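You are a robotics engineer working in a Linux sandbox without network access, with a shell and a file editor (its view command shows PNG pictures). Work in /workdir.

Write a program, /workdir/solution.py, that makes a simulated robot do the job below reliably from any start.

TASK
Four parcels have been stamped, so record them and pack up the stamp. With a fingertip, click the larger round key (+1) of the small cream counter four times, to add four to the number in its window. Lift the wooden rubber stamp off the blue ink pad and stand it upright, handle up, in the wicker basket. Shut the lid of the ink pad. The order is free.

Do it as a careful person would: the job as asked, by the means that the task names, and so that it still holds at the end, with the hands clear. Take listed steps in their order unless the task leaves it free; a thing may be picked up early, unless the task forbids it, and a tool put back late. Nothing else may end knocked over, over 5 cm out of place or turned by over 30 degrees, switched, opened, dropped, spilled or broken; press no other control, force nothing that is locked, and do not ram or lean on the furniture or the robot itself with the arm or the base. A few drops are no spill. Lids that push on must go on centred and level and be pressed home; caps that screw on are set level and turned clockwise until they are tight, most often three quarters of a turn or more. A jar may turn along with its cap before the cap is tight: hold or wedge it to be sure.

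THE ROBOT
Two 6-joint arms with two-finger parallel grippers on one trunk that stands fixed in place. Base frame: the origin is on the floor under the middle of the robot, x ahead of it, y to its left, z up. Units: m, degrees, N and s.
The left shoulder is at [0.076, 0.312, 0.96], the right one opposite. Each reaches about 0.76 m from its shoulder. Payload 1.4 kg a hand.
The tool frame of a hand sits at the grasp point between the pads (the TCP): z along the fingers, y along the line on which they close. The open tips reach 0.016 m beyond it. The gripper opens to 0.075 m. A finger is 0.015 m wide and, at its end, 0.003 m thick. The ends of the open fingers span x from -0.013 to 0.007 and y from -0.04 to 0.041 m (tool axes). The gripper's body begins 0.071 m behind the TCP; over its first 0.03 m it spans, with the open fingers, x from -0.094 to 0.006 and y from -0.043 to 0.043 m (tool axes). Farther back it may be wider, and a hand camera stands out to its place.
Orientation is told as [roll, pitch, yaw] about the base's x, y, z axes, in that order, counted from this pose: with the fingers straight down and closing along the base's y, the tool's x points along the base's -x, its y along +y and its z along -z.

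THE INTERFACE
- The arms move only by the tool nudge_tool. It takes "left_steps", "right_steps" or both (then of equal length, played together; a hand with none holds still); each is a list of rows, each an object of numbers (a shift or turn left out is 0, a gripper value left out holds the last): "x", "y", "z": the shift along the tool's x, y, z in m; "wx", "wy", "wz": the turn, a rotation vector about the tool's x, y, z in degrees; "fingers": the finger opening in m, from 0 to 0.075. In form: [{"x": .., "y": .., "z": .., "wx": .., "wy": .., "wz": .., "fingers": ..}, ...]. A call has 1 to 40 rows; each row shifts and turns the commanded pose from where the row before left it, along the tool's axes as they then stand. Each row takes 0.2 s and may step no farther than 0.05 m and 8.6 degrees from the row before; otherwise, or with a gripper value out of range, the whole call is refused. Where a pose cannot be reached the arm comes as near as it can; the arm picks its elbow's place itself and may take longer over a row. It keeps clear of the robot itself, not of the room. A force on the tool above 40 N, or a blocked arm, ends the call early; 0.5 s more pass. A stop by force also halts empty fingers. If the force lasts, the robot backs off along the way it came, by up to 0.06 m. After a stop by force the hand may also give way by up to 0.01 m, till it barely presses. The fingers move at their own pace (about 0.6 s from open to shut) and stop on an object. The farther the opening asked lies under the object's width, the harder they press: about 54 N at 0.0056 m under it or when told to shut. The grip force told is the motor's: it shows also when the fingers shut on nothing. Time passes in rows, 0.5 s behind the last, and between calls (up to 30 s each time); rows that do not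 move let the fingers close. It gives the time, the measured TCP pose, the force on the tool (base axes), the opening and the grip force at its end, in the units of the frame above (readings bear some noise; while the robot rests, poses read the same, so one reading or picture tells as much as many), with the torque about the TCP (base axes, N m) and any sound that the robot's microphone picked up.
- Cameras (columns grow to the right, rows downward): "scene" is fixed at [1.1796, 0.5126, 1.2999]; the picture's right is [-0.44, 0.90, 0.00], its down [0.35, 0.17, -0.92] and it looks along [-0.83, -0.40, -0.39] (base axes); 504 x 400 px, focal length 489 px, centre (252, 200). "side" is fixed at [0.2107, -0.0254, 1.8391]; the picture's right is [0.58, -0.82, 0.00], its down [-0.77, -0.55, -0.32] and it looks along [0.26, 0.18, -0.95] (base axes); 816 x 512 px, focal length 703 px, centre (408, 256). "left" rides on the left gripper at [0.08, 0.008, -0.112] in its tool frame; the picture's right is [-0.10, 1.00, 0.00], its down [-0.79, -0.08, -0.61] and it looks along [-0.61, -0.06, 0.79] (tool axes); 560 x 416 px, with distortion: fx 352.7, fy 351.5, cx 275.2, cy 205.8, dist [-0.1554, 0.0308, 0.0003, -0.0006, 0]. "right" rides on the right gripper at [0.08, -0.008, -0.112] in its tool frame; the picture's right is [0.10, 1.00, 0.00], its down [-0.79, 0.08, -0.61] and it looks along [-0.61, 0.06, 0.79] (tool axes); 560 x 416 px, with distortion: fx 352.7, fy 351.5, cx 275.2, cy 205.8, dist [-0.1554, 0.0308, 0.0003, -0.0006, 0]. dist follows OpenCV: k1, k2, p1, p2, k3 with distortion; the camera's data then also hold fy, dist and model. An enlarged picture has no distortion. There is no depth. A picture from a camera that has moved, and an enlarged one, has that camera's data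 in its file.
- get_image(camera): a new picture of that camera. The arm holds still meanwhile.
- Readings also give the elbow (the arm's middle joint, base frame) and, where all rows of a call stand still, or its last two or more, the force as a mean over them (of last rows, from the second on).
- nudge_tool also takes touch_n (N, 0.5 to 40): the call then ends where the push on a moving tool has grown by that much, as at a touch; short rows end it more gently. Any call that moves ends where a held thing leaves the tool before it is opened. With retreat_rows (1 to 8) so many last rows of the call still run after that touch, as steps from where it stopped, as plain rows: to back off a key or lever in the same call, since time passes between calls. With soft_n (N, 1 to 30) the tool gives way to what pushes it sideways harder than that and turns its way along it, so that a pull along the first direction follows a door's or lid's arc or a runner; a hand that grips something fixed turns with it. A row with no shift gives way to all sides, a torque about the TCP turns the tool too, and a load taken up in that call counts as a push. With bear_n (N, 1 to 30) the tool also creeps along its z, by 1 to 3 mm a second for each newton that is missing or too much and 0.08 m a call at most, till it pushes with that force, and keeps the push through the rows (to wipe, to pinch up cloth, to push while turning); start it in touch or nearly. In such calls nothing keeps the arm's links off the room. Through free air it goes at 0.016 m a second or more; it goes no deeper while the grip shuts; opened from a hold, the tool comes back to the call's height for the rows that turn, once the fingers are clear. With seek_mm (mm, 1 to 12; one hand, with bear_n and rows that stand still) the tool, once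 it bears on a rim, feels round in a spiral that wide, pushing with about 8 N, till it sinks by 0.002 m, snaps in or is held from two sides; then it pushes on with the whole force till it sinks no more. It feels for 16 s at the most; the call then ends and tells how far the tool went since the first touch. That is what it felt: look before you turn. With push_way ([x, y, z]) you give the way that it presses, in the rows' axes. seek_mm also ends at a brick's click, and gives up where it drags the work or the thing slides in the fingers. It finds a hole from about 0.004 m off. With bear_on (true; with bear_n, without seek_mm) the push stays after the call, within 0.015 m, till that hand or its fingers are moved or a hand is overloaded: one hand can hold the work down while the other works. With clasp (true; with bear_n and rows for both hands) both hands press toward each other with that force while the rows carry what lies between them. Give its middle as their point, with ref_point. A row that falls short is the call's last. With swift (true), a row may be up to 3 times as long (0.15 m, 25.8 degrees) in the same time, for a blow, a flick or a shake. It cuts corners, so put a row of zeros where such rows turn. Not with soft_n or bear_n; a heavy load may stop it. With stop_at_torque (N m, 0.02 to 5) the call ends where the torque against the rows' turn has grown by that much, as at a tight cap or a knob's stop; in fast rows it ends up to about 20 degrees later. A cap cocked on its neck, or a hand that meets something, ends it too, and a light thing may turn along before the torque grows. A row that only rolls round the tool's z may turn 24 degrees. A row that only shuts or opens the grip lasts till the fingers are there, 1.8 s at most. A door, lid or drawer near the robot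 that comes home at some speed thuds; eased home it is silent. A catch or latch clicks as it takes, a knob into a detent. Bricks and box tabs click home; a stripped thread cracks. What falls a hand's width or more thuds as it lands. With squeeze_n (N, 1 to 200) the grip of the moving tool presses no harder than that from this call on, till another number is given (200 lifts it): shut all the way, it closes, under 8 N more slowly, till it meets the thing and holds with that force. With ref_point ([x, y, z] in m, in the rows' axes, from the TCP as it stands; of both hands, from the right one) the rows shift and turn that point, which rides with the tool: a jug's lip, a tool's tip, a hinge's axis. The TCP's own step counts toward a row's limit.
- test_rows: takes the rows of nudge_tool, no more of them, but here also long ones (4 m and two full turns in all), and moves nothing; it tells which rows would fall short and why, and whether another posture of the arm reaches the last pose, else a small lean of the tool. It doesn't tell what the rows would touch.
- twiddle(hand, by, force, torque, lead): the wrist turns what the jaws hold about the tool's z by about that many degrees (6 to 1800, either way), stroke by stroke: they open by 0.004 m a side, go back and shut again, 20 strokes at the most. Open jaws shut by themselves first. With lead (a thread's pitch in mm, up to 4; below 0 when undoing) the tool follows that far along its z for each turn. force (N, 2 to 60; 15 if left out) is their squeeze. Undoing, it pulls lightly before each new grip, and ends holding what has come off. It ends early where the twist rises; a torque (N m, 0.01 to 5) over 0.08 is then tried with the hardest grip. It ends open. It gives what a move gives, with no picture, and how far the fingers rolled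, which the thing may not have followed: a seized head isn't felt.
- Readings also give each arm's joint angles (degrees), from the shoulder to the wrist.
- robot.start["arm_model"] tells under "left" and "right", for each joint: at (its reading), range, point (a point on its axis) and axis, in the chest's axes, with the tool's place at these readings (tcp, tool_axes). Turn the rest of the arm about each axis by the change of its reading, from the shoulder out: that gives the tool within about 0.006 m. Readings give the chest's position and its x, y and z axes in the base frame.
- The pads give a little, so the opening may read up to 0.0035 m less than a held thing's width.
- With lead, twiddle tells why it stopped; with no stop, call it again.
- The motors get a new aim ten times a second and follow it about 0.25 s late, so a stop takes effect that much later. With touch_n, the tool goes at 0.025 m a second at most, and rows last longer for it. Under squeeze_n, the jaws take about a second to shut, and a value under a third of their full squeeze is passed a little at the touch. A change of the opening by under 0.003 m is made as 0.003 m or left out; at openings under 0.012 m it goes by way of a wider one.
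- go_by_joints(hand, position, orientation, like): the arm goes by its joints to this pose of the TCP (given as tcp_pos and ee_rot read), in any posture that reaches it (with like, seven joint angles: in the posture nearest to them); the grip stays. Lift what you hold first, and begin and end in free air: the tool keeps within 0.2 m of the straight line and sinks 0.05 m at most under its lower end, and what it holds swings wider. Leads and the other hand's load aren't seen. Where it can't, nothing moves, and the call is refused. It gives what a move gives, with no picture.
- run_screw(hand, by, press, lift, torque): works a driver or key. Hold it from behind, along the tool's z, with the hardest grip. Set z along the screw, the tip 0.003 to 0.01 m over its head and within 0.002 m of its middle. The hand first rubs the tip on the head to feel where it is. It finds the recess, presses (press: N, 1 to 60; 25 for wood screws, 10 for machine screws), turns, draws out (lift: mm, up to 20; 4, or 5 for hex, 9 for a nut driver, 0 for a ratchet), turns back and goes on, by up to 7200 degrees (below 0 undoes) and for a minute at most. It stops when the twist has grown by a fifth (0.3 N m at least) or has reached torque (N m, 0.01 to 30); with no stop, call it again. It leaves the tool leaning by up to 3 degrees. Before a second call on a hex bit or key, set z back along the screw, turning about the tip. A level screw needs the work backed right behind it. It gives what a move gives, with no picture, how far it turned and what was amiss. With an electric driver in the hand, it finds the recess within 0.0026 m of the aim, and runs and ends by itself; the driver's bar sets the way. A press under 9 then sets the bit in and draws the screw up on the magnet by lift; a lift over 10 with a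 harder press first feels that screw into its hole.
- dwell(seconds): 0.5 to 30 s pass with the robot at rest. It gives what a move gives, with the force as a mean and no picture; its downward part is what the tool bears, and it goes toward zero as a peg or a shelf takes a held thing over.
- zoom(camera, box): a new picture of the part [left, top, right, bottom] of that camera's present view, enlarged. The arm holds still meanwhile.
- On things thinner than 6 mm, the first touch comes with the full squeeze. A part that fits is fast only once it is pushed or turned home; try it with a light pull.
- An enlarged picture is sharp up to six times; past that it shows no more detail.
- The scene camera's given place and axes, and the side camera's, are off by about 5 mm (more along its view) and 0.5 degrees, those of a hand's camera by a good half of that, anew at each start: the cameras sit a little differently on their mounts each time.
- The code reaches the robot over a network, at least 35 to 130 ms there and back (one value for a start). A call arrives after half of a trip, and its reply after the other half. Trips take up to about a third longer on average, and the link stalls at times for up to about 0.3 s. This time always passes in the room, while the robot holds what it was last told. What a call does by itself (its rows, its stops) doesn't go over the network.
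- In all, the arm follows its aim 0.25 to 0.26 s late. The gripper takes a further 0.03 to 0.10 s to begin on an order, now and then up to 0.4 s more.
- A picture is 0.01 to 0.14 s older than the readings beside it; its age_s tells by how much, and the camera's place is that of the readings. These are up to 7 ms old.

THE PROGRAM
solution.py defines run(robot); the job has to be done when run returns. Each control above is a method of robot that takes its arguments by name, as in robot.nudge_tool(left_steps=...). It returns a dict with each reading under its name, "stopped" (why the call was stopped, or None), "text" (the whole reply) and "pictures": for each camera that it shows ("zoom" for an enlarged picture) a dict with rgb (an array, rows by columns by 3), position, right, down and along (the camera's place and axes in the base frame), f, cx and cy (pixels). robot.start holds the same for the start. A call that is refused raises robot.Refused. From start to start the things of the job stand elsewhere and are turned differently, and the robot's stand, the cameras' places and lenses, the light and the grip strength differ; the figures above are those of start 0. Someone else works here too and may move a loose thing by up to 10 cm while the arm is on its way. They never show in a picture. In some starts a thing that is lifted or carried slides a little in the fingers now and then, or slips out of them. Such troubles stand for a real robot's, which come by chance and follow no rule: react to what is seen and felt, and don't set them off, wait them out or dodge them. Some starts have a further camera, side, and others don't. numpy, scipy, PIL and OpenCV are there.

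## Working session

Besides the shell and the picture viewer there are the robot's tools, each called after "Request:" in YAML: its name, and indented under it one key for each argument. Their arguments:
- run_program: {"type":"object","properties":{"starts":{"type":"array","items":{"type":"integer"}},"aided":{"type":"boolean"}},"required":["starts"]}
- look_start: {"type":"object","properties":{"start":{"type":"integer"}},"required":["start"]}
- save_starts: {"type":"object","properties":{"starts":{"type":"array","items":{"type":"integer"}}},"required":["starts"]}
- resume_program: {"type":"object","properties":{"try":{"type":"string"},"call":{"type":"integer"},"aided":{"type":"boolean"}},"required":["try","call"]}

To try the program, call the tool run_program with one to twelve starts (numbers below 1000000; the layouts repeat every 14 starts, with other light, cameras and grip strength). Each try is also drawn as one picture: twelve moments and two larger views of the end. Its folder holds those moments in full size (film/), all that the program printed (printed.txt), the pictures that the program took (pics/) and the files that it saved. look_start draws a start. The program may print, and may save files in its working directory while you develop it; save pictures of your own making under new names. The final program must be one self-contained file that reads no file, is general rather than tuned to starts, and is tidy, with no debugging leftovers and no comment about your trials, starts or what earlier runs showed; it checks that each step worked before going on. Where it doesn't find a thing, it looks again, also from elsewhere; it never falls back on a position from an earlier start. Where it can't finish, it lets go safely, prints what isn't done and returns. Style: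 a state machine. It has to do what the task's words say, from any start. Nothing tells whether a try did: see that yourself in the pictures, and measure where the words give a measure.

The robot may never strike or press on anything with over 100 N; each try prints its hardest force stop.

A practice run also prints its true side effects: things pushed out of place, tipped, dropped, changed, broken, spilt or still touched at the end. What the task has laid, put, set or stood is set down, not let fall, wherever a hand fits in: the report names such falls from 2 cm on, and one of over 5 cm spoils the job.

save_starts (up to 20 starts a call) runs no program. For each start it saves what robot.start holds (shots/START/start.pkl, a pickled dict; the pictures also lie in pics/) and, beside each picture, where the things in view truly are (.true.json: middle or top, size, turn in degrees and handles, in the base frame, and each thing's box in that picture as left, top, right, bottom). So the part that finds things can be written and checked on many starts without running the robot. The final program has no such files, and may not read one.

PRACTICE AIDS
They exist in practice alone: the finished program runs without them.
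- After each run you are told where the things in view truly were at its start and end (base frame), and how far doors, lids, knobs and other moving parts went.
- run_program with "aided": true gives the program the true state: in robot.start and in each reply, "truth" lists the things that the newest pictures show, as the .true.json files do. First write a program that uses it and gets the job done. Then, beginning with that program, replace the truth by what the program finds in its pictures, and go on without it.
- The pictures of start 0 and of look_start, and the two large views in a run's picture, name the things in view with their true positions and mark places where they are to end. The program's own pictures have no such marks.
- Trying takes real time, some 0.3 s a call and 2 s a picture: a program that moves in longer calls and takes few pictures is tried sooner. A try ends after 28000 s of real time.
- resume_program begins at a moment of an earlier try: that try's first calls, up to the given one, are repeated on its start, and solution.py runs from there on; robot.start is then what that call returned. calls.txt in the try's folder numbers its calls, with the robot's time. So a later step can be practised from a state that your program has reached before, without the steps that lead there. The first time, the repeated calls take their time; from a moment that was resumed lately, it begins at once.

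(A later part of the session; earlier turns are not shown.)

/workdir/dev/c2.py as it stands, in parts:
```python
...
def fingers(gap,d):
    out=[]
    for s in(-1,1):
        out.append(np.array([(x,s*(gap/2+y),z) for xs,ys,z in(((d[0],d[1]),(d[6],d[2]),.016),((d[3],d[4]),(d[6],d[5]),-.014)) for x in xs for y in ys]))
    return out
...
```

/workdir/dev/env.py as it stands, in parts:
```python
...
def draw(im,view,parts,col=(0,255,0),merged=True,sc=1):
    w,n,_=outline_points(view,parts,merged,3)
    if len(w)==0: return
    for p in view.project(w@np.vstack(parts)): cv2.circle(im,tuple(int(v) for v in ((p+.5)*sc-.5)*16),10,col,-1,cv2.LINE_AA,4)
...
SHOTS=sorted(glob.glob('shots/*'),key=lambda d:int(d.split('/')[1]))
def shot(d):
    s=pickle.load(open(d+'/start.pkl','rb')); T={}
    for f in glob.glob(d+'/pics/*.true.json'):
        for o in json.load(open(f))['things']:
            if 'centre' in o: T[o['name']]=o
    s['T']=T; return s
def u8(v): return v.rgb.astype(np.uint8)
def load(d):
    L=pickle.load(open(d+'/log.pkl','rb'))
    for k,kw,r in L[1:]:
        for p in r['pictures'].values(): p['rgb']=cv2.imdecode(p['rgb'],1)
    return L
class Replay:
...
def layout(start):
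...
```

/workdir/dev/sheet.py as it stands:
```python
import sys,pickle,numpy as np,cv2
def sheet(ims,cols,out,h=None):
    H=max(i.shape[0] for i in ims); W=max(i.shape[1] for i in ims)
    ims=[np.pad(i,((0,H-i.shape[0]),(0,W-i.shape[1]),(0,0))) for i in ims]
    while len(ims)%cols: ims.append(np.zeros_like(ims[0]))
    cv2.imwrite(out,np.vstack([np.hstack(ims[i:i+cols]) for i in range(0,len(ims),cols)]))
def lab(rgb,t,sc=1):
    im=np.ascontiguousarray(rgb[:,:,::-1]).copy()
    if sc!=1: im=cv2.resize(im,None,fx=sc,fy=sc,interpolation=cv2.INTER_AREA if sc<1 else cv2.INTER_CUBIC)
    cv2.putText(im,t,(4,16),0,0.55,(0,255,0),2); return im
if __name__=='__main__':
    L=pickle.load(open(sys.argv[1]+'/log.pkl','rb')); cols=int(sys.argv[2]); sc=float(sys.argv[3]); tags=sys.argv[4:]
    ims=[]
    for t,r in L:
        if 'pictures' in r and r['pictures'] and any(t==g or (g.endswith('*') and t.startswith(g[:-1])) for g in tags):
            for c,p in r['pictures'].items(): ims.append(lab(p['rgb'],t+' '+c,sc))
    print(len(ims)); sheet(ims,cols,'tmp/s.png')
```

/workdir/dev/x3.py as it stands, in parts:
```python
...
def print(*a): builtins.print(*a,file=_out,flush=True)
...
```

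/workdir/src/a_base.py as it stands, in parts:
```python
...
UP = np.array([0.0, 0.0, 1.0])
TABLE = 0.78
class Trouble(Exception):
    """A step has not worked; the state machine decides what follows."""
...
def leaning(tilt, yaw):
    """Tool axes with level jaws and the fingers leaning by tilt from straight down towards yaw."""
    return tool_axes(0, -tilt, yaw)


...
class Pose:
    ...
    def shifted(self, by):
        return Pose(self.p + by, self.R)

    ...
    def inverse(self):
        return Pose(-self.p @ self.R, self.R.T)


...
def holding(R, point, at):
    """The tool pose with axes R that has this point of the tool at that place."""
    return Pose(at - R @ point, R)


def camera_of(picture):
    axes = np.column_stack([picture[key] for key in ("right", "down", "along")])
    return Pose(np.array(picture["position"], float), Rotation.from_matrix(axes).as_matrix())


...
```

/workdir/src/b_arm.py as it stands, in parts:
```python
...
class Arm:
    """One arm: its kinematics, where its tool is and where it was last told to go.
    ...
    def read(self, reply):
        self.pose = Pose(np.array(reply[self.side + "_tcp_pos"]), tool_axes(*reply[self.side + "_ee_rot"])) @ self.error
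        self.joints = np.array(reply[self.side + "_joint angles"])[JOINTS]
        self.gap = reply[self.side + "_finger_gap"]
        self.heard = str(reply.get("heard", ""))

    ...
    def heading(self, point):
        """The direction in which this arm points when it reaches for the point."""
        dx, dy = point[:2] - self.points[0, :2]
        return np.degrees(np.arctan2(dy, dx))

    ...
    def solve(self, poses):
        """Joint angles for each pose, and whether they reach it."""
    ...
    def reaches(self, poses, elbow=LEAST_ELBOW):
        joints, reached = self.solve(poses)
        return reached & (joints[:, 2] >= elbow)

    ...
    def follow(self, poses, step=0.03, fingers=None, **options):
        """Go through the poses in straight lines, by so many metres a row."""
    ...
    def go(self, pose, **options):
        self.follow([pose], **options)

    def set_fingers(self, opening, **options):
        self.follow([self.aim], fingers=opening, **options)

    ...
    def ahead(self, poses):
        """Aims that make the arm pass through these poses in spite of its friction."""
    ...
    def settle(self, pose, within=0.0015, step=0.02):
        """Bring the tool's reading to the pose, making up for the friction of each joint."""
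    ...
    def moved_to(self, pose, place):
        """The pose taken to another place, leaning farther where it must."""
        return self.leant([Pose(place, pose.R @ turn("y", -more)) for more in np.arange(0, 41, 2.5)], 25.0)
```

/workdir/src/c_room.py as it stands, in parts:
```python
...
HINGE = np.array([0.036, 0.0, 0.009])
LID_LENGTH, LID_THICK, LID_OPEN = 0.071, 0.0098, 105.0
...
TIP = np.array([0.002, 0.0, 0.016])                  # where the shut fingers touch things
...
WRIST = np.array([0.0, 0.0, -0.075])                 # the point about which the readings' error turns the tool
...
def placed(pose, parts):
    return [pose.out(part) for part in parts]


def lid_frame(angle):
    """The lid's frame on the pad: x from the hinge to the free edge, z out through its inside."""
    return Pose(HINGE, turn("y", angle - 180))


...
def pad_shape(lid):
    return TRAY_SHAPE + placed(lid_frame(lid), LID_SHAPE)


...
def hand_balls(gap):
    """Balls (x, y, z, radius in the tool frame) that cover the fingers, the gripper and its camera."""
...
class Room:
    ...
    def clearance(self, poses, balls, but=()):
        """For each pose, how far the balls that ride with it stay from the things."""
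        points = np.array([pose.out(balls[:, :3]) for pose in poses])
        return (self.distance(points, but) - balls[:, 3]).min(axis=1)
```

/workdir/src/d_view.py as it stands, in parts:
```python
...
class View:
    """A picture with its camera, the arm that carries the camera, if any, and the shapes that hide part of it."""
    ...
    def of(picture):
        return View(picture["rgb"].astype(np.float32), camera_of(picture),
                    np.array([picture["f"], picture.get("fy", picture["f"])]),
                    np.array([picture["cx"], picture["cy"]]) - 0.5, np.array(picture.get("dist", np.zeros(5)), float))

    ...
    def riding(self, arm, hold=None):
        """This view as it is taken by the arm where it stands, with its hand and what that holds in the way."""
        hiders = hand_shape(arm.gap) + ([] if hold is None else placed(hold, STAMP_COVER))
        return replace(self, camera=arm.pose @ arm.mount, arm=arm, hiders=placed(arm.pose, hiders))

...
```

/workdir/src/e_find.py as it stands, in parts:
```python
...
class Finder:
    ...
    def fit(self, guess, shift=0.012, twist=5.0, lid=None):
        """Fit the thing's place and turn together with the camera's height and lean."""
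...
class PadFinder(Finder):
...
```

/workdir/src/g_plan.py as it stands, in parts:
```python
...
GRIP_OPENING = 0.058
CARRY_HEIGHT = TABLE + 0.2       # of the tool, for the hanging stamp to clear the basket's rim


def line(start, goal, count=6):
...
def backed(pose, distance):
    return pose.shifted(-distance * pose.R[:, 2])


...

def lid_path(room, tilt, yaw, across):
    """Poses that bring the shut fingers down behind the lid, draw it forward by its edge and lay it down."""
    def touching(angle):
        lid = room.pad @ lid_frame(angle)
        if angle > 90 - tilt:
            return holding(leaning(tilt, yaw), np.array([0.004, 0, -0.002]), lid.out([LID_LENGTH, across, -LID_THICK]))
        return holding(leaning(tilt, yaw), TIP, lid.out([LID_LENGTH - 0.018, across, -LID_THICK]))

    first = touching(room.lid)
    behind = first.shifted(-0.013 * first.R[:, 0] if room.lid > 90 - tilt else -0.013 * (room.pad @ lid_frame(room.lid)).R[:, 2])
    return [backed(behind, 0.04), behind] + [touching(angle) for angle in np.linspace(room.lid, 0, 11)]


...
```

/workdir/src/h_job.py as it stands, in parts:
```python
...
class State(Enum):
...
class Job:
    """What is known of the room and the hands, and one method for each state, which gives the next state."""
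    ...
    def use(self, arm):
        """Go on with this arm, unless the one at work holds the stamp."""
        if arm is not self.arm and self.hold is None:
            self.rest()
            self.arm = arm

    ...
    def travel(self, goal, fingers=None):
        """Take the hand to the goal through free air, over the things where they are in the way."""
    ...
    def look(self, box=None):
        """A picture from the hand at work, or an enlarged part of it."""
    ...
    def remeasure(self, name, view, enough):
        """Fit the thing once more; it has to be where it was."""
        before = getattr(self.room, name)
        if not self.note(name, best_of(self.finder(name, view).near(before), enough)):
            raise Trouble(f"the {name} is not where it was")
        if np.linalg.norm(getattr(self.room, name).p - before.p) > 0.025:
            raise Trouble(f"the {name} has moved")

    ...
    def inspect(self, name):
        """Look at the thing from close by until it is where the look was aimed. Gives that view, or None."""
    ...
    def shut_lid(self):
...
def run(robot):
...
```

```bash
cd /workdir && cat src/h_job.py
```

```text
# ---------------------------------------------------------------- the job

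CLICKS = 4
LID_SHUT = 5.0                   # a lid that is fitted at less than this angle is shut
KEY_STEP = 0.0015                # quicker steps set the finger swinging, and the key counts twice
OVER_KEY = 0.085                 # from this high the camera sees the window past the fingers


class State(Enum):
    SURVEY = auto()
    FIND_BASKET = auto()
    FIND_STAMP = auto()
    GRIP_STAMP = auto()
    CARRY_STAMP = auto()
    SET_STAMP = auto()
    CHECK_STAMP = auto()
    RETURN_STAMP = auto()
    CHECK_LID = auto()
    SHUT_LID = auto()
    FIND_COUNTER = auto()
    READ_COUNTER = auto()
    CLICK_KEY = auto()
    PARK = auto()
    DONE = auto()


class Job:
    """What is known of the room and the hands, and one method for each state, which gives the next state."""

    def __init__(self, robot):
        self.robot = robot
        self.arms = [Arm(robot, side) for side in ("left", "right")]
        self.lens = None                 # the last whole view of the hand at work
        self.room = Room()
        self.confirmed = set()           # the things that a hand's camera has seen
        self.hold = None                 # the stamp in the tool frame while it is held
        self.taken_at = None             # the tool's pose when it gripped the stamp
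        self.first_number = None         # in the counter's window
        self.added = 0
        self.stamp_packed = self.lid_shut = False

    # ---- moving

    def nearest_arm(self, *places):
        return min(self.arms, key=lambda arm: max(np.linalg.norm((place - arm.points[0])[:2]) for place in places))

    def use(self, arm):
        """Go on with this arm, unless the one at work holds the stamp."""
        if arm is not self.arm and self.hold is None:
            self.rest()
            self.arm = arm

    def rest(self):
        side = np.sign(self.arm.points[0, 1])
        self.travel(Pose(np.array([0.28, side * 0.38, TABLE + 0.25]), leaning(15, side * 15)))

    def travel(self, goal, fingers=None):
        """Take the hand to the goal through free air, over the things where they are in the way."""
        arm = self.arm
        balls = hand_balls(max(arm.gap, fingers or 0))
        balls = balls if self.hold is None else np.vstack([balls, carried_balls(self.hold)])
        needed = min(0.03, *self.room.clearance([arm.aim, goal], balls)) - 0.003
        path = arm.swing(arm.aim, goal)
        if self.room.clearance(path, balls).min() < needed:
            stops = [arm.aim, self.raised(arm.aim), self.raised(goal), goal]
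            path = [pose for a, b in zip(stops, stops[1:]) for pose in arm.swing(a, b)]
        arm.follow(path, fingers=fingers)

    def raised(self, pose):
        return pose if pose.p[2] >= CARRY_HEIGHT else self.arm.moved_to(pose, np.append(pose.p[:2], CARRY_HEIGHT))

    # ---- looking

    def glance(self, pictures):
        """Note where the fixed cameras show the things that no hand has seen."""
        views = [View.of(pictures[camera]) for camera in ("scene", "side") if camera in pictures]
        for name in ("counter", "pad", "basket"):
            if name not in self.confirmed:
                seen = best_of([seen for view in views for seen in FINDERS[name](view, self.room).anywhere()], 0.45)
                if seen:
                    setattr(self.room, name, seen.pose)

    def look(self, box=None):
        """A picture from the hand at work, or an enlarged part of it."""
        arm = self.arm
        if box is None:
            picture = self.robot.get_image(camera=arm.side)["pictures"][arm.side]
        else:
            picture = self.robot.zoom(camera=arm.side, box=box)["pictures"]["zoom"]
        arm.pose = camera_of(picture) @ arm.given_mount.inverse() @ arm.error
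        view = View.of(picture).riding(arm, self.hold)
        if box is None:
            self.lens = view
            if arm.gap > OPEN - 0.001 and arm.mount_support < 0.85:
                align_camera(view)
        return view.riding(arm, self.hold)

    def look_closer(self, point, radius):
        """An enlarged picture of what lies within the radius of the point."""
        view = self.lens.riding(self.arm)
        half = np.minimum(radius * view.scale(point) / view.size[1], 0.5) * view.size
        middle = np.clip(view.project(point), half, view.size - half)
        return self.look([int(edge) for edge in (*(middle - half), *(middle + half))])

    def note(self, name, seen):
        """Take over a hand's sighting of a thing, and what it shows of the hand's own pose."""
        if seen:
            setattr(self.room, name, seen.pose)
            self.room.lid = seen.lid
            self.confirmed.add(name)
            if name != "basket":
                self.arm.correct(seen.error.inverse() @ self.arm.pose)
        return seen is not None

    def finder(self, name, view):
        return FINDERS[name](view.riding(self.arm, self.hold), self.room)

    def measure(self, name, view):
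        """Find the thing in the view, near its last place or else anywhere."""
        return self.note(name, self.finder(name, view).find(getattr(self.room, name)))

    def remeasure(self, name, view, enough):
        """Fit the thing once more; it has to be where it was."""
        before = getattr(self.room, name)
        if not self.note(name, best_of(self.finder(name, view).near(before), enough)):
            raise Trouble(f"the {name} is not where it was")
        if np.linalg.norm(getattr(self.room, name).p - before.p) > 0.025:
            raise Trouble(f"the {name} has moved")

    def middle(self, name):
        return getattr(self.room, name).out(FINDERS[name].middle)

    def face(self, place, viewpoint):
        """A view with the place at this point of the tool frame, or farther up the picture to see past a held stamp."""
        unaligned = self.hold is None and self.arm.mount_support < 0.7
        self.travel(self.arm.pointing(viewpoint if self.hold is None else viewpoint * UP, place), OPEN if unaligned else None)
        return self.look()

    def inspect(self, name):
        """Look at the thing from close by until it is where the look was aimed. Gives that view, or None."""
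        for _ in range(3):
            aimed = self.middle(name)
            view = self.face(aimed, FINDERS[name].viewpoint)
            if not self.measure(name, view):
                break
            if np.linalg.norm(self.middle(name) - aimed) < 0.03:
                return view
        return None

    def likely_places(self, name):
        """Where the thing was, where the fixed cameras show it now, and then all along the table."""
        places = grid((0.42, 0.56), np.arange(-0.55, 0.4, 0.18), [TABLE + 0.04])
        if getattr(self.room, name):
            yield self.middle(name)
        self.rest()
        self.confirmed.discard(name)
        self.glance({camera: self.robot.get_image(camera=camera)["pictures"][camera]
                     for camera in ("scene", "side") if camera in self.robot.start["pictures"]})
        if getattr(self.room, name):
            yield self.middle(name)
            places = sorted(places, key=lambda place: np.linalg.norm(place - self.middle(name)))
        yield from places

    def examine(self, name, *others):
        """Measure the thing with the hand that is nearest to it and to the others, searching for it if need be."""
        def nearest_arm(place):
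            return self.nearest_arm(place, *(self.middle(other) for other in others if getattr(self.room, other)))

        def inspected():
            self.use(nearest_arm(self.middle(name)))
            return self.inspect(name)

        view = inspected() if name in self.confirmed else None
        places = self.likely_places(name)
        while view is None:
            place = next(places, None)
            if place is None:
                raise Trouble(f"the {name} is nowhere to be seen")
            self.use(nearest_arm(place))
            if self.arm.reaches([holding(leaning(45, self.arm.heading(place)), WIDE * UP, place)], 35.0)[0]:
                view = inspected() if self.measure(name, self.face(place, WIDE)) else None
        return view

    # ---- the stamp

    def survey(self):
        self.glance(self.robot.start["pictures"])
        for self.arm in self.arms:
            self.rest()
        return State.FIND_BASKET

    def find_basket(self):
        self.examine("pad", "basket")
        self.examine("basket", "pad")
        return State.FIND_STAMP

    def find_stamp(self):
        if not self.measure("stamp", self.examine("pad", "basket")):
            raise Trouble("the stamp is not on the pad")
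        return State.GRIP_STAMP

    def grip_stamp(self):
        arm, room = self.arm, self.room
        grip = plan_grip(arm, room)
        self.travel(arm.moved_to(grip, backed(grip, 0.05).p), GRIP_OPENING)
        for _ in range(4):
            self.remeasure("stamp", self.look(), 0.5)
            grip = holding(grip.R, GRIP, room.stamp.out(KNOB))
            if np.linalg.norm(arm.pose.out(GRIP) - room.stamp.out(KNOB)) < 0.003:
                break
            arm.settle(grip, step=0.012)
        arm.set_fingers(0.0, squeeze_n=30)
        if abs(arm.gap - 2 * KNOB_RADIUS) > 0.006:
            raise Trouble("the fingers have not shut on the stamp's knob")
        self.taken_at, self.hold, room.stamp = arm.pose, arm.pose.inverse() @ room.stamp, None
        back = -unit(grip.p - arm.points[0]) * [1, 1, 0]
        arm.follow([arm.moved_to(grip, grip.p + 0.012 * back + 0.04 * UP), self.raised(grip.shifted(0.04 * back))], step=0.015)
        return State.CARRY_STAMP

    def check_hold(self, view):
        """Measure how the stamp sits in the fingers."""
        if self.arm.gap < KNOB_RADIUS / 2:
            raise Trouble("the stamp has slipped out")
        self.hold = StampFinder(view.riding(self.arm), self.room).in_hand(self.hold) or self.hold

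    def plan_in_basket(self):
        pose, space = plan_set_down(self.arm, self.room, self.hold, basket_spots(self.room.basket))
        if space < 0:
            raise Trouble("there is no room for the hand in the basket")
        return pose

    def carry_stamp(self):
        self.check_hold(self.examine("basket"))
        self.travel(self.raised(self.plan_in_basket()))
        view = self.look()
        self.check_hold(view)
        self.remeasure("basket", view, 0.55)
        return State.SET_STAMP

    def set_stamp(self):
        arm = self.arm
        down = self.plan_in_basket()
        arm.follow([self.raised(down), arm.moved_to(down, down.p + 0.07 * UP)], step=0.02)
        arm.settle(down.shifted(0.02 * UP), within=0.003)
        self.check_hold(self.look())
        self.put_down(self.plan_in_basket())
        return State.CHECK_STAMP

    def put_down(self, down):
        """Lower the stamp until it stands, let go of it and draw the hand back."""
        arm = self.arm
        arm.follow(arm.ahead([down]), step=0.005)
        for _ in range(4):
            height = arm.pose.p[2]
            arm.go(arm.aim.shifted(-0.005 * UP), step=0.0025)
            if height - arm.pose.p[2] < 0.0025:
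                break
        else:
            raise Trouble("the stamp meets no floor")
        arm.set_fingers(GRIP_OPENING)
        stamp, self.hold = down @ self.hold, None
        self.room.stamp = Pose.flat(*stamp.p[:2], stamp.yaw, stamp.p[2])
        clear = arm.moved_to(down, backed(down, 0.035).p + 0.005 * UP)
        arm.follow([clear, self.raised(clear)], step=0.02)

    def check_stamp(self):
        self.remeasure("stamp", self.face(self.middle("stamp"), 0.12 * UP), 0.5)
        self.stamp_packed = True
        return State.CHECK_LID

    def return_stamp(self):
        """Stand the stamp where it was taken from, as it cannot be packed."""
        if self.hold is not None:
            self.travel(self.taken_at.shifted(0.04 * UP))
            self.put_down(self.taken_at)
        return State.CHECK_LID

    # ---- the lid

    def check_lid(self):
        room = self.room
        self.examine("pad")
        self.lid_shut = room.lid < LID_SHUT
        blocked = room.stamp is not None and box_distance(room.pad.into(room.stamp.p), 0, PAD_HALF) < 0.02
        return State.FIND_COUNTER if self.lid_shut or blocked else State.SHUT_LID

    def shut_lid(self):
        room = self.room
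        arm, path = plan_lid(sorted(self.arms, key=lambda arm: arm is not self.arm), room)
        if arm is not self.arm:
            self.use(arm)
            if not self.inspect("pad"):
                raise Trouble("the pad has moved")
            arm, path = plan_lid([arm], room)
        arm.set_fingers(0.0, squeeze_n=20)
        self.travel(path[0])
        seen = best_of([PadFinder(self.look(), room).fit(room.pad)], 0.5)
        if not seen or np.linalg.norm(seen.pose.p - room.pad.p) > 0.015:
            raise Trouble("the pad has moved")
        arm.settle(path[1], within=0.003, step=0.012)
        aims = arm.ahead(path[2:])
        arm.follow(aims + [aims[-1].shifted(-0.008 * UP)], step=0.007)
        room.lid = 0.0
        arm.go(arm.moved_to(path[-1], path[-1].p + 0.05 * UP))
        return State.CHECK_LID

    # ---- the counter

    def over_key(self, height):
        """The pose with the fingertip so high over the key."""
        key = self.room.counter.out(KEY)
        return holding(self.arm.pointing(TIP, key + OVER_KEY * UP, 13, 25.0).R, TIP, key + height * UP)

    def look_at_counter(self):
        view = self.look_closer(self.middle("counter"), 0.055)
        self.remeasure("counter", view, 0.7)
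        return view.riding(self.arm)

    def find_counter(self):
        self.examine("counter")
        self.arm.set_fingers(0.0, squeeze_n=20)
        self.travel(self.over_key(OVER_KEY))
        return State.READ_COUNTER

    def read_counter(self):
        """The window tells how much has been added; while it cannot be read, the clicks that were heard do."""
        for _ in range(3):
            number = read_number(self.look_at_counter(), self.room.counter)
            if number is not None:
                if self.first_number is None:
                    self.first_number = number - self.added
                self.added = (number - self.first_number) % 1000
                break
            self.arm.go(self.arm.moved_to(self.arm.aim, self.arm.aim.p + 0.015 * UP))
        return State.CLICK_KEY if self.added < CLICKS else State.PARK

    def click_key(self):
        """Ease the key down until it clicks and a little farther, then leave it in one quick lift."""
        arm = self.arm
        for _ in range(4):
            arm.settle(self.over_key(0.018), within=0.002, step=0.015)
            self.look_at_counter()
            if np.linalg.norm((arm.pose.out(TIP) - self.room.counter.out(KEY))[:2]) < 0.003:
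                break
        else:
            raise Trouble("the fingertip does not come to rest over the key")
        arm.follow(arm.ahead([self.over_key(0.004)]), step=KEY_STEP)
        for _ in range(10):
            if "click" in arm.heard:
                break
            arm.go(arm.aim.shifted(-KEY_STEP * UP))
        self.added += "click" in arm.heard
        deeper = [arm.aim.shifted(-steps * KEY_STEP * UP) for steps in (1, 2, 2)]
        arm.follow(deeper + [deeper[-1].shifted(0.048 * UP), self.over_key(OVER_KEY)], step=0.049)
        return State.READ_COUNTER

    def park(self):
        self.rest()
        return State.DONE

    # ---- getting out of trouble

    def back_off(self):
        """Draw the hand back from whatever it was at; it keeps the stamp only if it holds it well."""
        arm = self.arm
        if self.hold is not None and arm.gap < KNOB_RADIUS / 2:
            self.hold = None
        if self.hold is None and 0.005 < arm.gap < GRIP_OPENING - 0.002:
            arm.set_fingers(GRIP_OPENING)
        if arm.pose.p[2] < CARRY_HEIGHT - 0.01:
            clear = arm.aim if self.hold is not None else arm.moved_to(arm.aim, backed(arm.aim, 0.03).p)
            arm.follow([clear, self.raised(clear)], step=0.02)

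    def report(self):
        missing = [text for text, done in (
            ("the stamp does not stand in the basket", self.stamp_packed),
            ("the lid of the ink pad is not shut", self.lid_shut),
            (f"{self.added} instead of {CLICKS} have been added to the counter", self.added == CLICKS)) if not done]
        print("Not done: " + "; ".join(missing) + "." if missing else "Done.")


# For each state: how often it may be entered, where to go on after a trouble in it, and where once its turns are used up.
RULES = {
    State.SURVEY: (2, State.SURVEY, State.FIND_BASKET),
    State.FIND_BASKET: (2, State.FIND_BASKET, State.FIND_COUNTER),
    State.FIND_STAMP: (6, State.FIND_STAMP, State.CHECK_LID),
    State.GRIP_STAMP: (6, State.FIND_STAMP, State.CHECK_LID),
    State.CARRY_STAMP: (8, State.CARRY_STAMP, State.RETURN_STAMP),
    State.SET_STAMP: (5, State.CARRY_STAMP, State.RETURN_STAMP),
    State.CHECK_STAMP: (6, State.FIND_STAMP, State.CHECK_LID),
    State.RETURN_STAMP: (3, State.RETURN_STAMP, State.DONE),
    State.CHECK_LID: (7, State.CHECK_LID, State.FIND_COUNTER),
    State.SHUT_LID: (5, State.CHECK_LID, State.FIND_COUNTER),
    State.FIND_COUNTER: (6, State.FIND_COUNTER, State.PARK),
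    State.READ_COUNTER: (20, State.FIND_COUNTER, State.PARK),
    State.CLICK_KEY: (12, State.FIND_COUNTER, State.PARK),
    State.PARK: (3, State.PARK, State.DONE),
}


def run(robot):
    job, state = Job(robot), State.SURVEY
    entered = dict.fromkeys(State, 0)
    mishaps = (Trouble, robot.Refused, np.linalg.LinAlgError)
    while state is not State.DONE:
        turns, after_trouble, given_up = RULES[state]
        entered[state] += 1
        if entered[state] > turns:
            state = given_up
            continue
        try:
            state = getattr(job, state.name.lower())()
        except mishaps as mishap:
            print(f"{state.name}: {mishap}")
            with contextlib.suppress(*mishaps):
                job.back_off()
            state = State.FIND_STAMP if after_trouble is State.CARRY_STAMP and job.hold is None else after_trouble
    job.report()
```

```bash
cd /workdir && cat dev/env.py dev/trailer.py dev/lid_mode.py dev/l1.py dev/calls.py
```

```text
import sys,glob,time,json,pickle,os; sys.path.insert(0,'dev')
for f in sorted(glob.glob('src/*.py')): exec(compile(open(f).read(),f,'exec'))
from sheet import sheet,lab
from multiprocessing import Pool
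cv2.setNumThreads(1)
np.set_printoptions(precision=2,suppress=True,linewidth=170)
def draw(im,view,parts,col=(0,255,0),merged=True,sc=1):
    w,n,_=outline_points(view,parts,merged,3)
    if len(w)==0: return
    for p in view.project(w@np.vstack(parts)): cv2.circle(im,tuple(int(v) for v in ((p+.5)*sc-.5)*16),10,col,-1,cv2.LINE_AA,4)
def truth(r):
    T=r['T']; o=T['ink pad']; pad=Pose.flat(*o['centre'][:2],o['yaw']+90)
    o=T['rubber stamp']; st=Pose.flat(*o['centre'][:2],o['yaw']+90,o['centre'][2]-.039)
    o=T['work basket']; b=Pose.flat(*o['centre'][:2],o['yaw'])
    k=T['row key of the counter']['centre']; c=Pose.flat(k[0]+.018,k[1]-.008,0)
    return Room(c,pad,T['lid of the ink pad']['now'],st,b)
SHOTS=sorted(glob.glob('shots/*'),key=lambda d:int(d.split('/')[1]))
def shot(d):
    s=pickle.load(open(d+'/start.pkl','rb')); T={}
    for f in glob.glob(d+'/pics/*.true.json'):
        for o in json.load(open(f))['things']:
            if 'centre' in o: T[o['name']]=o
    s['T']=T; return s
def u8(v): return v.rgb.astype(np.uint8)
def load(d):
    L=pickle.load(open(d+'/log.pkl','rb'))
    for k,kw,r in L[1:]:
        for p in r['pictures'].values(): p['rgb']=cv2.imdecode(p['rgb'],1)
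    return L
class Replay:
    class Refused(Exception): pass
    def __init__(s,L): s.L=L; s.start=L[0][2]; s.n=0
    def __getattr__(s,k):
        def call(**kw):
            s.n+=1; return s.L[s.n][2]
        return call
_LAY={}
def layout(start):
    k=start%14
    if k not in _LAY:
        T={}
        for d in SHOTS:
            if int(d.split('/')[1])%14==k:
                for f in glob.glob(d+'/pics/*.true.json'):
                    for o in json.load(open(f))['things']:
                        if 'centre' in o: T[o['name']]=o
        _LAY[k]=truth({'T':T})
    return replace(_LAY[k])
def startof(d): return int(d.rstrip('/').split('start')[-1])
def handviews(d):
    """(call, view) for all plain hand pictures of a run, with uncorrected arms"""
    L=load(d); rb=Replay(L); arms={s:Arm(rb,s) for s in ('left','right')}; out=[]
    for i,(k,kw,r) in enumerate(L[1:],1):
        if 'left_tcp_pos' in r:
            for a in arms.values(): a.read(r)
        if k=='get_image' and kw['camera'] in arms:
            import copy
            a=arms[kw['camera']]; p=r['pictures'][a.side]; a.pose=camera_of(p)@a.given_mount.inverse()
            v=View.of(p).riding(a)
            if a.gap>OPEN-.001 and a.mount_support<.85: align_camera(v)
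            out.append((i,v.riding(copy.copy(a))))
    return out


# ======== dev trailer
import pickle as _pk, time as _time, traceback as _tb
_notes = open('notes.txt', 'w'); _LOG = []
np.set_printoptions(precision=1, suppress=True, linewidth=200)
def N(*a): print(*a, file=_notes, flush=True)
class _Proxy:
    def __init__(s, r): s._r = r; s.start = r.start; s.Refused = r.Refused; s.n = 0; s.T = {}; s.t = 0; s._truth(r.start); _LOG.append(('start', {}, r.start))
    def _truth(s, r):
        for o in r.get('truth', []) or []:
            if 'centre' in o and o['name'] in ('row key of the counter', 'ink pad', 'rubber stamp', 'work basket', 'lid of the ink pad'):
                old = s.T.get(o['name'])
                if old and (np.linalg.norm(np.subtract(o['centre'], old['centre'])) > .003 or abs(o.get('tilt', 0) - old.get('tilt', 0)) > 2): N('   TRUE', o['name'], o['centre'], o.get('yaw'), o.get('tilt'), o.get('now', ''))
                s.T[o['name']] = o
        r['T'] = dict(s.T)
    def __getattr__(s, k):
        def call(**kw):
            r = getattr(s._r, k)(**kw); s.n += 1; s._truth(r); s.t = r.get('t', s.t)
            r2 = dict(r); r2['pictures'] = {c: dict(p, rgb=cv2.imencode('.png', p['rgb'])[1]) for c, p in (r.get('pictures') or {}).items()}
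            _LOG.append((k, kw, r2))
            if r.get('stopped'): N('   STOP', s.n, r['stopped'])
            if r.get('heard'): N('   heard', s.n, r['heard'])
            return r
        return call
def _wrap(cls, name, after):
    f = getattr(cls, name)
    def g(s, *a, **k):
        r = f(s, *a, **k); after(s, r, *a, **k); return r
    setattr(cls, name, g)
_P = [None]
def _err(arm): return 'err %s %s' % ((arm.error.out(WRIST) - WRIST) * 1000, Rotation.from_matrix(arm.error.R).as_rotvec(degrees=True))
def _note(s, r, name, seen):
    if not seen: N(' ', _P[0].n, name, 'NOT SEEN', _sup[-6:])
    else: N(' ', _P[0].n, s.arm.side[0], name, 'sup %.2f' % seen.support, seen.pose.p * 1000, 'yaw %.0f' % seen.pose.yaw, 'lid %.1f' % seen.lid if name == 'pad' else '', _err(s.arm), 'tip-key %s' % ((s.arm.pose.out(TIP) - seen.pose.out(KEY)) * 1000) if name == 'counter' else 'grip-knob %s' % ((GRIP - s.arm.pose.into(seen.pose.out(KNOB))) * 1000) if name == 'stamp' else '')
    _sup.clear()
_sup = []
_wrap(Job, 'note', _note)
_wrap(Finder, 'fit', lambda s, r, *a, **k: _sup.append(round(float(r.support), 2)))
_wrap(Job, 'check_hold', lambda s, r, v: N(' ', _P[0].n, 'hold knob', s.hold.out(KNOB) * 1000, 'axis', s.hold.R[:, 2] * 57.3, 'gap', s.arm.gap, 'sups', _sup[-3:]))
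_wrap(StampFinder, 'in_hand', lambda s, r, h: r is None and N('   in_hand failed'))
_wrap(Job, 'glance', lambda s, r, p: N('  glance', *[(n, (getattr(s.room, n).p[:2] * 1000).round().tolist(), round(getattr(s.room, n).yaw)) for n in ('counter', 'pad', 'basket') if getattr(s.room, n)]))
def _state(name):
    f = getattr(Job, name)
    def g(s):
        N(name.upper(), 'call', _P[0].n, 't', _P[0].t, 'cpu %.1f' % _time.process_time())
        try: return f(s)
        except Trouble as e: N('  TROUBLE', e, _sup[-4:]); raise
    setattr(Job, name, g)
for _s in State:
    if hasattr(Job, _s.name.lower()): _state(_s.name.lower())
_run = run
def run(robot):
    _P[0] = _Proxy(robot)
    try: _run(_P[0])
    except Exception: N(_tb.format_exc()); print('CRASH', _tb.format_exc()[-300:])
    finally:
        N('END call', _P[0].n, 't', _P[0].t, 'cpu %.1f' % _time.process_time()); _pk.dump(_LOG, open('log.pkl', 'wb'))
_rn = read_number
def read_number(view, counter):
    n = _rn(view, counter); N('   NUMBER', n); return n
_wrap(Job, 'plan_in_basket', lambda s, r: N('   spot', s.room.basket.into((r @ s.hold).p) * 1000, 'yaw %.0f' % (r @ s.hold).yaw, 'space %.0f' % (1000 * s.room.clearance([r], hand_balls(GRIP_OPENING), ['stamp'])[0])))

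def _T():
    T = _P[0].T; return 'lid %.0f pad %s' % (T['lid of the ink pad']['now'], (np.array(T['lid of the ink pad']['centre']) * 1000).round().tolist()) + ' %s %s' % (T['ink pad']['centre'], T['ink pad'].get('tilt'))
def shut_lid(self):
    room = self.room
    arm, path = plan_lid(sorted(self.arms, key=lambda arm: arm is not self.arm), room)
    if arm is not self.arm:
        self.use(arm); self.inspect("pad"); arm, path = plan_lid([arm], room)
    arm.set_fingers(0.0, squeeze_n=20)
    self.travel(path[0]); N('LID', arm.side, _T())
    arm.settle(path[1], within=0.003, step=0.012); N('LID', _T(), arm.pose.p * 1000)
    v = View.of(self.robot.start['pictures']['scene']); c = v.project(self.middle('pad') + 0.02 * UP)
    box = [int(c[0] - 63), int(c[1] - 50), int(c[0] + 63), int(c[1] + 50)]
    for aim, want in zip(arm.ahead(path[2:]), path[2:]):
        arm.go(aim, step=0.007); f = _LOG[-1][2][arm.side + '_contact_force']; self.robot.zoom(camera='scene', box=box)
        N('LID', _P[0].n, _T(), 'miss', (arm.pose.p - want.p) * 1000, f)
    raise SystemExit
Job.shut_lid = shut_lid
_run0 = _run
def _run(robot):
    try: _run0(robot)
    except SystemExit: pass
exec(open('dev/env.py').read())
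ims=[]
def one(d):
    L=load(d); rb=Replay(L); out=[]
    f0=PadFinder.fit; st=[None]
    def fit(s,*a,**k):
        r=f0(s,*a,**k)
        if st[0]=='in' and s.view.arm and s.view.arm.gap<.003 and s.view.arm.pose.p[2]<.92:
            im=u8(s.view).copy(); draw(im,s.view,placed(r.error@r.pose,pad_shape(r.lid))); draw(im,s.view,placed(s.room.pad,pad_shape(s.room.lid)),(255,0,0))
            out.append((f'{d[-3:]} {rb.n} sup {r.support:.2f} d {(r.pose.p-s.room.pad.p)*1000} lid {r.lid:.0f} lean {Rotation.from_matrix(r.error.R).as_rotvec(degrees=True)}',lab(im[:260],f'{d[-3:]} {rb.n}',.7)))
        return r
    PadFinder.fit=fit; s0=Job.shut_lid
    def sl(s):
        st[0]='in'; r=s0(s); raise SystemExit
    Job.shut_lid=sl
    try: run(rb)
    except SystemExit: pass
    PadFinder.fit=f0; Job.shut_lid=s0
    return out
with Pool(2) as p: R=sum(p.map(one,sorted(glob.glob('runs/020_*'))),[])
for t,_ in R: print(t)
sheet([i for _,i in R],4,'tmp/s.png')
# python3 dev/calls.py RUN cols scale n n n ... (or a-b) -> tmp/s.png of the pictures at those calls
import sys,pickle,cv2; sys.path.insert(0,'dev')
from sheet import sheet,lab
L=pickle.load(open(sys.argv[1]+'/log.pkl','rb')); ns=[]
for a in sys.argv[4:]: ns+= list(range(int(a.split('-')[0]),int(a.split('-')[1])+1)) if '-' in a else [int(a)]
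ims=[lab(p['rgb'] if n==0 else cv2.imdecode(p['rgb'],1),f'{n} {c}',float(sys.argv[3])) for n in ns if n<len(L) for c,p in L[n][2]['pictures'].items()]
sheet(ims,int(sys.argv[2]),'tmp/s.png'); print(len(ims))
```

```bash
cd /workdir && python3 - <<'E'
import re
s=open('src/g_plan.py').read()
i=s.index('def lid_path')
s=s[:i]+'''def lid_stroke(room, tilt, yaw, across):
    """Poses that bring the shut fingers down behind the lid and then move it, and the angle at which they leave it.

    An upright lid shoves the pad away when it is borne down upon, so it is only tipped forward, in a rising stroke.
    """
    R = leaning(tilt, yaw)

    def touching(angle, depth):
        lid = room.pad @ lid_frame(angle)
        if angle > 90 - tilt:
            return holding(R, TIP + [0.003, 0, -depth], lid.out([LID_LENGTH, across, -LID_THICK]))
        return holding(R, TIP, lid.out([LID_LENGTH - depth, across, -LID_THICK]))

    if room.lid > LID_UPRIGHT:
        end, depths, away = LID_TIPPED, (0.028, 0.012), room.pad.R[:, 0] / np.cos(np.radians(tilt))
    else:
        end, depths, away = 0.0, (0.018, 0.018), -(room.pad @ lid_frame(room.lid)).R[:, 2]
    stroke = [touching(*contact) for contact in zip(np.linspace(room.lid, end, 8), np.linspace(*depths, 8))]
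    behind = stroke[0].shifted(0.015 * away)
    return [backed(behind, 0.035).shifted(0.02 * UP), behind] + stroke, end


def plan_lid(arms, room):
    """The arm, and the tilt, yaw and place along the hinge for its stroke, that need the least lean of the fingers."""
    for tilt, arm, across, twist in itertools.product(range(15, 65, 5), arms, (0, -0.02, 0.02, -0.035, 0.035), (0, -15, 15)):
        way = tilt, arm.heading(room.pad.out(HINGE + [0, across, 0])) + twist, across
        path, _ = lid_stroke(room, *way)
        if room.clearance(path, hand_balls(0), ["pad", "lid"]).min() > 0.012 and arm.reaches(path[:3] + path[-1:], 33.0).all():
            return arm, way
    raise Trouble("there is no way for a hand round the lid")


'''
s=s.replace('''CARRY_HEIGHT = TABLE + 0.2       # of the tool, for the hanging stamp to clear the basket's rim
''','''CARRY_HEIGHT = TABLE + 0.2       # of the tool, for the hanging stamp to clear the basket's rim
LID_UPRIGHT, LID_TIPPED = 78.0, 60.0
''')
open('src/g_plan.py','w').write(s)
E
cat > dev/l2.py <<'E'
exec(open('dev/env.py').read())
for d in SHOTS[:14]:
    s=shot(d); rb=Replay([('start',{},s)]); arms=[Arm(rb,x) for x in ('right','left')]
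    room=layout(int(d.split('/')[1])); room.stamp=None
    out=[]
    for lid in (105,62):
        room.lid=lid; t=time.time()
        arm,way=plan_lid(arms,room); path,_=lid_stroke(room,*way)
        j,_=arm.solve(path)
        out.append('%s tilt %d yaw %.0f across %.0f elbow %.0f clear %.0f/%.0f (%.1fs)'%(arm.side[0],way[0],way[1],way[2]*1000,j[:,2].min(),*(room.clearance(path[:2],hand_balls(0))*1000),time.time()-t))
    print(int(d.split('/')[1])%14,room.pad.p[:2]*1000,'%.0f'%room.pad.yaw,' | '.join(out))
E
export OMP_NUM_THREADS=1 OPENBLAS_NUM_THREADS=1; python3 dev/l2.py
```

```text
0 [582.  30.] 0 l tilt 50 yaw -24 across 20 elbow 41 clear 33/15 (3.6s) | l tilt 35 yaw -26 across 0 elbow 33 clear 44/14 (2.0s)
1 [ 430. -116.] 0 r tilt 15 yaw 24 across 0 elbow 57 clear 33/14 (0.1s) | r tilt 15 yaw 24 across 0 elbow 77 clear 48/14 (0.0s)
2 [ 430. -104.] 0 r tilt 15 yaw 26 across 0 elbow 54 clear 33/13 (0.0s) | r tilt 15 yaw 26 across 0 elbow 75 clear 48/14 (0.0s)
3 [509.  30.] 0 l tilt 30 yaw -27 across 20 elbow 34 clear 33/13 (1.8s) | l tilt 20 yaw -27 across 20 elbow 36 clear 47/14 (0.7s)
4 [480.  29.] 0 l tilt 25 yaw -29 across 20 elbow 39 clear 33/13 (1.5s) | l tilt 15 yaw -29 across 20 elbow 34 clear 48/14 (0.5s)
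5 [449.  30.] 0 l tilt 20 yaw -30 across 20 elbow 42 clear 33/13 (1.1s) | r tilt 15 yaw 35 across -35 elbow 37 clear 48/14 (0.1s)
6 [480. -82.] 0 r tilt 20 yaw 23 across -20 elbow 36 clear 33/14 (0.5s) | r tilt 15 yaw 26 across 0 elbow 47 clear 48/14 (0.0s)
7 [430. -16.] 0 r tilt 15 yaw 32 across -35 elbow 35 clear 33/13 (0.1s) | r tilt 15 yaw 35 across 0 elbow 53 clear 48/14 (0.0s)
8 [ 480. -125.] 0 r tilt 20 yaw 21 across 0 elbow 44 clear 33/14 (0.4s) | r tilt 15 yaw 21 across 0 elbow 58 clear 48/14 (0.0s)
9 [508. -20.] 0 r tilt 30 yaw 27 across -35 elbow 38 clear 33/13 (1.6s) | r tilt 20 yaw 27 across -35 elbow 39 clear 47/14 (0.6s)
10 [480.  68.] 0 l tilt 20 yaw -23 across 35 elbow 37 clear 33/14 (0.8s) | l tilt 15 yaw -27 across 0 elbow 43 clear 48/14 (0.5s)
11 [530.  53.] 0 l tilt 35 yaw -26 across 0 elbow 36 clear 33/13 (3.8s) | l tilt 25 yaw -26 across 0 elbow 45 clear 45/13 (1.0s)
12 [530.  12.] 0 l tilt 35 yaw -27 across 35 elbow 34 clear 33/13 (2.3s) | l tilt 25 yaw -28 across 20 elbow 37 clear 45/13 (1.3s)
13 [429. -20.] 0 r tilt 15 yaw 31 across -35 elbow 39 clear 33/13 (0.2s) | r tilt 15 yaw 35 across 0 elbow 55 clear 48/14 (0.0s)
```

```bash
cd /workdir && python3 - <<'E'
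s=open('src/h_job.py').read()
i=s.index('    def shut_lid(self):'); j=s.index('    # ---- the counter')
s=s[:i]+'''    def shut_lid(self):
        room = self.room
        arm, way = plan_lid(sorted(self.arms, key=lambda arm: arm is not self.arm), room)
        if arm is not self.arm:
            self.use(arm)
            if not self.inspect("pad"):
                raise Trouble("the pad has moved")
            arm, way = plan_lid([arm], room)
        arm.set_fingers(0.0, squeeze_n=20)
        self.travel(lid_stroke(room, *way)[0][0])
        self.remeasure("pad", self.look(), 0.7)
        (above, behind, *stroke), end = lid_stroke(room, *way)
        arm.settle(above, within=0.004)
        arm.settle(behind, within=0.003, step=0.012)
        aims = arm.ahead(stroke)
        arm.follow(aims if end else aims + [aims[-1].shifted(-0.008 * UP)], step=0.005)
        room.lid = end
        arm.go(arm.moved_to(stroke[-1], stroke[-1].p + 0.05 * UP))
        return State.CHECK_LID

'''+s[j:]
s=s.replace("State.CHECK_LID: (7,","State.CHECK_LID: (9,").replace("State.SHUT_LID: (5,","State.SHUT_LID: (7,")
open('src/h_job.py','w').write(s)
E
grep -n "pad\|SHUT\|CHECK_LID" runs/020_*206/notes.txt | tail -22
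cat > dev/l3.py <<'E'
exec(open('dev/env.py').read())
d=glob.glob('runs/020_*206')[0]
L=load(d); rb=Replay(L); J=[]
def sl(s):
    arm,way=plan_lid(sorted(s.arms,key=lambda a:a is not s.arm),s.room); J.append(s); raise SystemExit
Job.shut_lid=sl
try: run(rb)
except SystemExit: pass
job=J[0]; print(rb.n,job.arm.side,job.arm.mount_support,(job.arm.mount.p-job.arm.given_mount.p)*1000,job.room.pad.p,layout(206).pad.p)
for i in range(rb.n-6,rb.n+12): print(i,L[i][0],L[i][1].get('camera'),[k for k in L[i][1]])
pickle.dump((job.room,[(a.error,a.mount,a.mount_support) for a in job.arms],rb.n),open('tmp/j206.pkl','wb'))
E
export OMP_NUM_THREADS=1 OPENBLAS_NUM_THREADS=1; python3 dev/l3.py
```

```text
2:  glance ('counter', [511.0, 204.0], 0) ('pad', [479.0, 72.0], 0) ('basket', [506.0, -290.0], -137)
4:  4 r pad sup 0.93 [486.2  63.7 780. ] yaw -3 lid 104.5 err [-0.1  0.  -0.5] [ 1.  -0.8 -0.3] 
5:  6 r pad sup 0.91 [485.2  63.6 780. ] yaw -3 lid 104.9 err [ 0.  -0.  -0.1] [ 1.4 -0.6 -0.4] 
9:  12 r pad sup 0.91 [484.7  66.1 780. ] yaw -3 lid 104.8 err [ 0. -0. -0.] [ 1.5 -0.8 -0.5] 
26:CHECK_LID call 31 t 53.9 cpu 7.0
27:  34 l pad sup 0.99 [475.1  58.4 780. ] yaw 0 lid 105.2 err [1.3 0.1 3.5] [-0.6  5.5  0.1] 
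28:SHUT_LID call 34 t 61.4 cpu 7.4
29:  TROUBLE the pad has moved [0.65]
30:CHECK_LID call 38 t 71.3 cpu 8.0
31:  40 l pad sup 0.98 [471.8  58.1 780. ] yaw 0 lid 105.0 err [1.9 0.1 5.1] [-0.1  6.3 -0. ] 
32:SHUT_LID call 40 t 73.8 cpu 8.2
33:  TROUBLE the pad has moved [0.49]
34:CHECK_LID call 44 t 79.6 cpu 8.7
35:  46 l pad sup 0.99 [471.6  58.  780. ] yaw 0 lid 104.9 err [2.1 0.1 5.6] [-0.1  6.4 -0. ] 
36:SHUT_LID call 46 t 82.0 cpu 9.0
38:CHECK_LID call 54 t 96.2 cpu 9.5
39:  56 l pad sup 0.70 [473.2  56.8 780. ] yaw -179 lid -1.0 err [2.1 0.1 5.6] [-0.1  5.9 -0. ] 
34 left 0.94 [0.28 1.03 0.74] [0.48 0.06 0.78] [0.48 0.07 0.78]
28 nudge_tool None ['right_steps']
29 nudge_tool None ['right_steps']
30 nudge_tool None ['right_steps']
31 get_image right ['camera']
32 nudge_tool None ['right_steps']
33 nudge_tool None ['left_steps']
34 get_image left ['camera']
35 nudge_tool None ['left_steps', 'squeeze_n']
36 nudge_tool None ['left_steps']
37 get_image left ['camera']
38 nudge_tool None ['left_steps']
39 nudge_tool None ['left_steps']
40 get_image left ['camera']
41 nudge_tool None ['left_steps', 'squeeze_n']
42 nudge_tool None ['left_steps']
43 get_image left ['camera']
44 nudge_tool None ['left_steps']
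45 nudge_tool None ['left_steps']
```

```bash
cd /workdir && cat > dev/l4.py <<'E'
exec(open('dev/env.py').read())
d=glob.glob('runs/020_*206')[0]
L=load(d); rb=Replay(L); room,A,n=pickle.load(open('tmp/j206.pkl','rb'))
arm=Arm(rb,'left'); arm.error,arm.mount,_=A[0]; ims=[]
for c in (34,37,43,49):
    arm.read(L[c-1][2]); p=L[c][2]['pictures']['left']; arm.pose=camera_of(p)@arm.given_mount.inverse()@arm.error
    v=View.of(p).riding(arm); print(c,arm.pose.p*1000,L[c-1][2]['left_ee_rot'],arm.joints)
    im=u8(v).copy(); draw(im,v,placed(room.pad,pad_shape(room.lid)),(255,0,0))
    for hs,ls,sh in ((.003,3,.012),(.008,3,.012),(.003,5,.02),(.008,5,.02)):
        f=PadFinder(v,room); f.height_spread=hs; f.lean_spread=ls; r=f.fit(room.pad,sh)
        print('   ',hs,ls,sh,'sup %.2f'%r.support,(r.pose.p-room.pad.p)*1000,'yaw %.0f lid %.1f'%(r.pose.yaw,r.lid),Rotation.from_matrix(r.error.R).as_rotvec(degrees=True),(r.error.out(arm.pose.out(WRIST))-arm.pose.out(WRIST))*1000)
    draw(im,v,placed(r.error@r.pose,pad_shape(r.lid))); ims.append(lab(im,str(c),1))
sheet(ims,2,'tmp/s.png')
E
export OMP_NUM_THREADS=1 OPENBLAS_NUM_THREADS=1; python3 dev/l4.py
```

```text
34 [446.96  90.27 942.12] [-0.3, -15.1, -28.5] [28.5 36.2 63.6 65.2 89.7 -0.1]
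    0.003 3 0.012 sup 0.99 [-0.39 -0.34  0.  ] yaw 0 lid 105.0 [ 0.1  -0.08  0.  ] [0.   0.   0.28]
    0.008 3 0.012 sup 0.99 [-0.23 -0.42  0.  ] yaw 0 lid 104.9 [ 0.12 -0.04  0.  ] [0.   0.   0.37]
    0.003 5 0.02 sup 0.99 [-0.45 -0.35  0.  ] yaw 0 lid 105.0 [ 0.1  -0.09  0.  ] [0.   0.   0.27]
    0.008 5 0.02 sup 0.99 [-0.24 -0.43  0.  ] yaw 0 lid 104.9 [ 0.13 -0.04  0.  ] [0.   0.   0.37]
37 [545.45  90.55 897.31] [-0.5, -21.1, -24.5] [23.3 57.7 36.1 65.2 89.1 -1.2]
    0.003 3 0.012 sup 0.65 [23.18  6.08  0.  ] yaw -2 lid 109.5 [-3.92  1.05  0.  ] [0.   0.   4.46]
    0.008 3 0.012 sup 0.97 [8.43 0.15 0.  ] yaw 0 lid 105.4 [-1.01 -2.81  0.  ] [ 0.    0.   15.68]
    0.003 5 0.02 sup 0.64 [27.15  8.61  0.  ] yaw -3 lid 108.8 [-4.66  2.1   0.  ] [0.   0.   3.24]
    0.008 5 0.02 sup 0.97 [7.99 0.16 0.  ] yaw 0 lid 105.5 [-1.01 -2.94  0.  ] [ 0.    0.   15.76]
43 [543.06  74.23 901.49] [-0.2, -22.2, -26.4] [25.1 57.8 35.1 64.9 89.3 -1.2]
    0.003 3 0.012 sup 0.66 [27.    7.15  0.  ] yaw -3 lid 108.6 [-4.42  2.03  0.  ] [0.   0.   5.91]
    0.008 3 0.012 sup 0.98 [ 8.55 -0.63  0.  ] yaw 0 lid 105.2 [-1.14 -2.73  0.  ] [ 0.    0.   16.63]
    0.003 5 0.02 sup 0.65 [31.75  9.2   0.  ] yaw -3 lid 108.5 [-5.09  3.31  0.  ] [0.   0.   4.63]
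    0.008 5 0.02 sup 0.98 [ 8.31 -0.57  0.  ] yaw 0 lid 105.3 [-1.16 -2.81  0.  ] [ 0.    0.   16.61]
49 [542.29  75.55 899.39] [-0.2, -22.0, -26.3] [25.  57.  37.2 63.8 89.3 -1.3]
    0.003 3 0.012 sup 0.76 [15.83  4.9   0.  ] yaw -1 lid 106.3 [-2.4   0.95  0.  ] [0.   0.   3.96]
    0.008 3 0.012 sup 1.00 [5.95 0.43 0.  ] yaw 0 lid 105.2 [-0.56 -1.64  0.  ] [ 0.    0.   10.13]
    0.003 5 0.02 sup 0.75 [17.97  5.86  0.  ] yaw -1 lid 106.3 [-2.75  1.5   0.  ] [0.   0.   2.98]
    0.008 5 0.02 sup 1.00 [5.83 0.47 0.  ] yaw 0 lid 105.2 [-0.58 -1.69  0.  ] [ 0.    0.   10.12]
```

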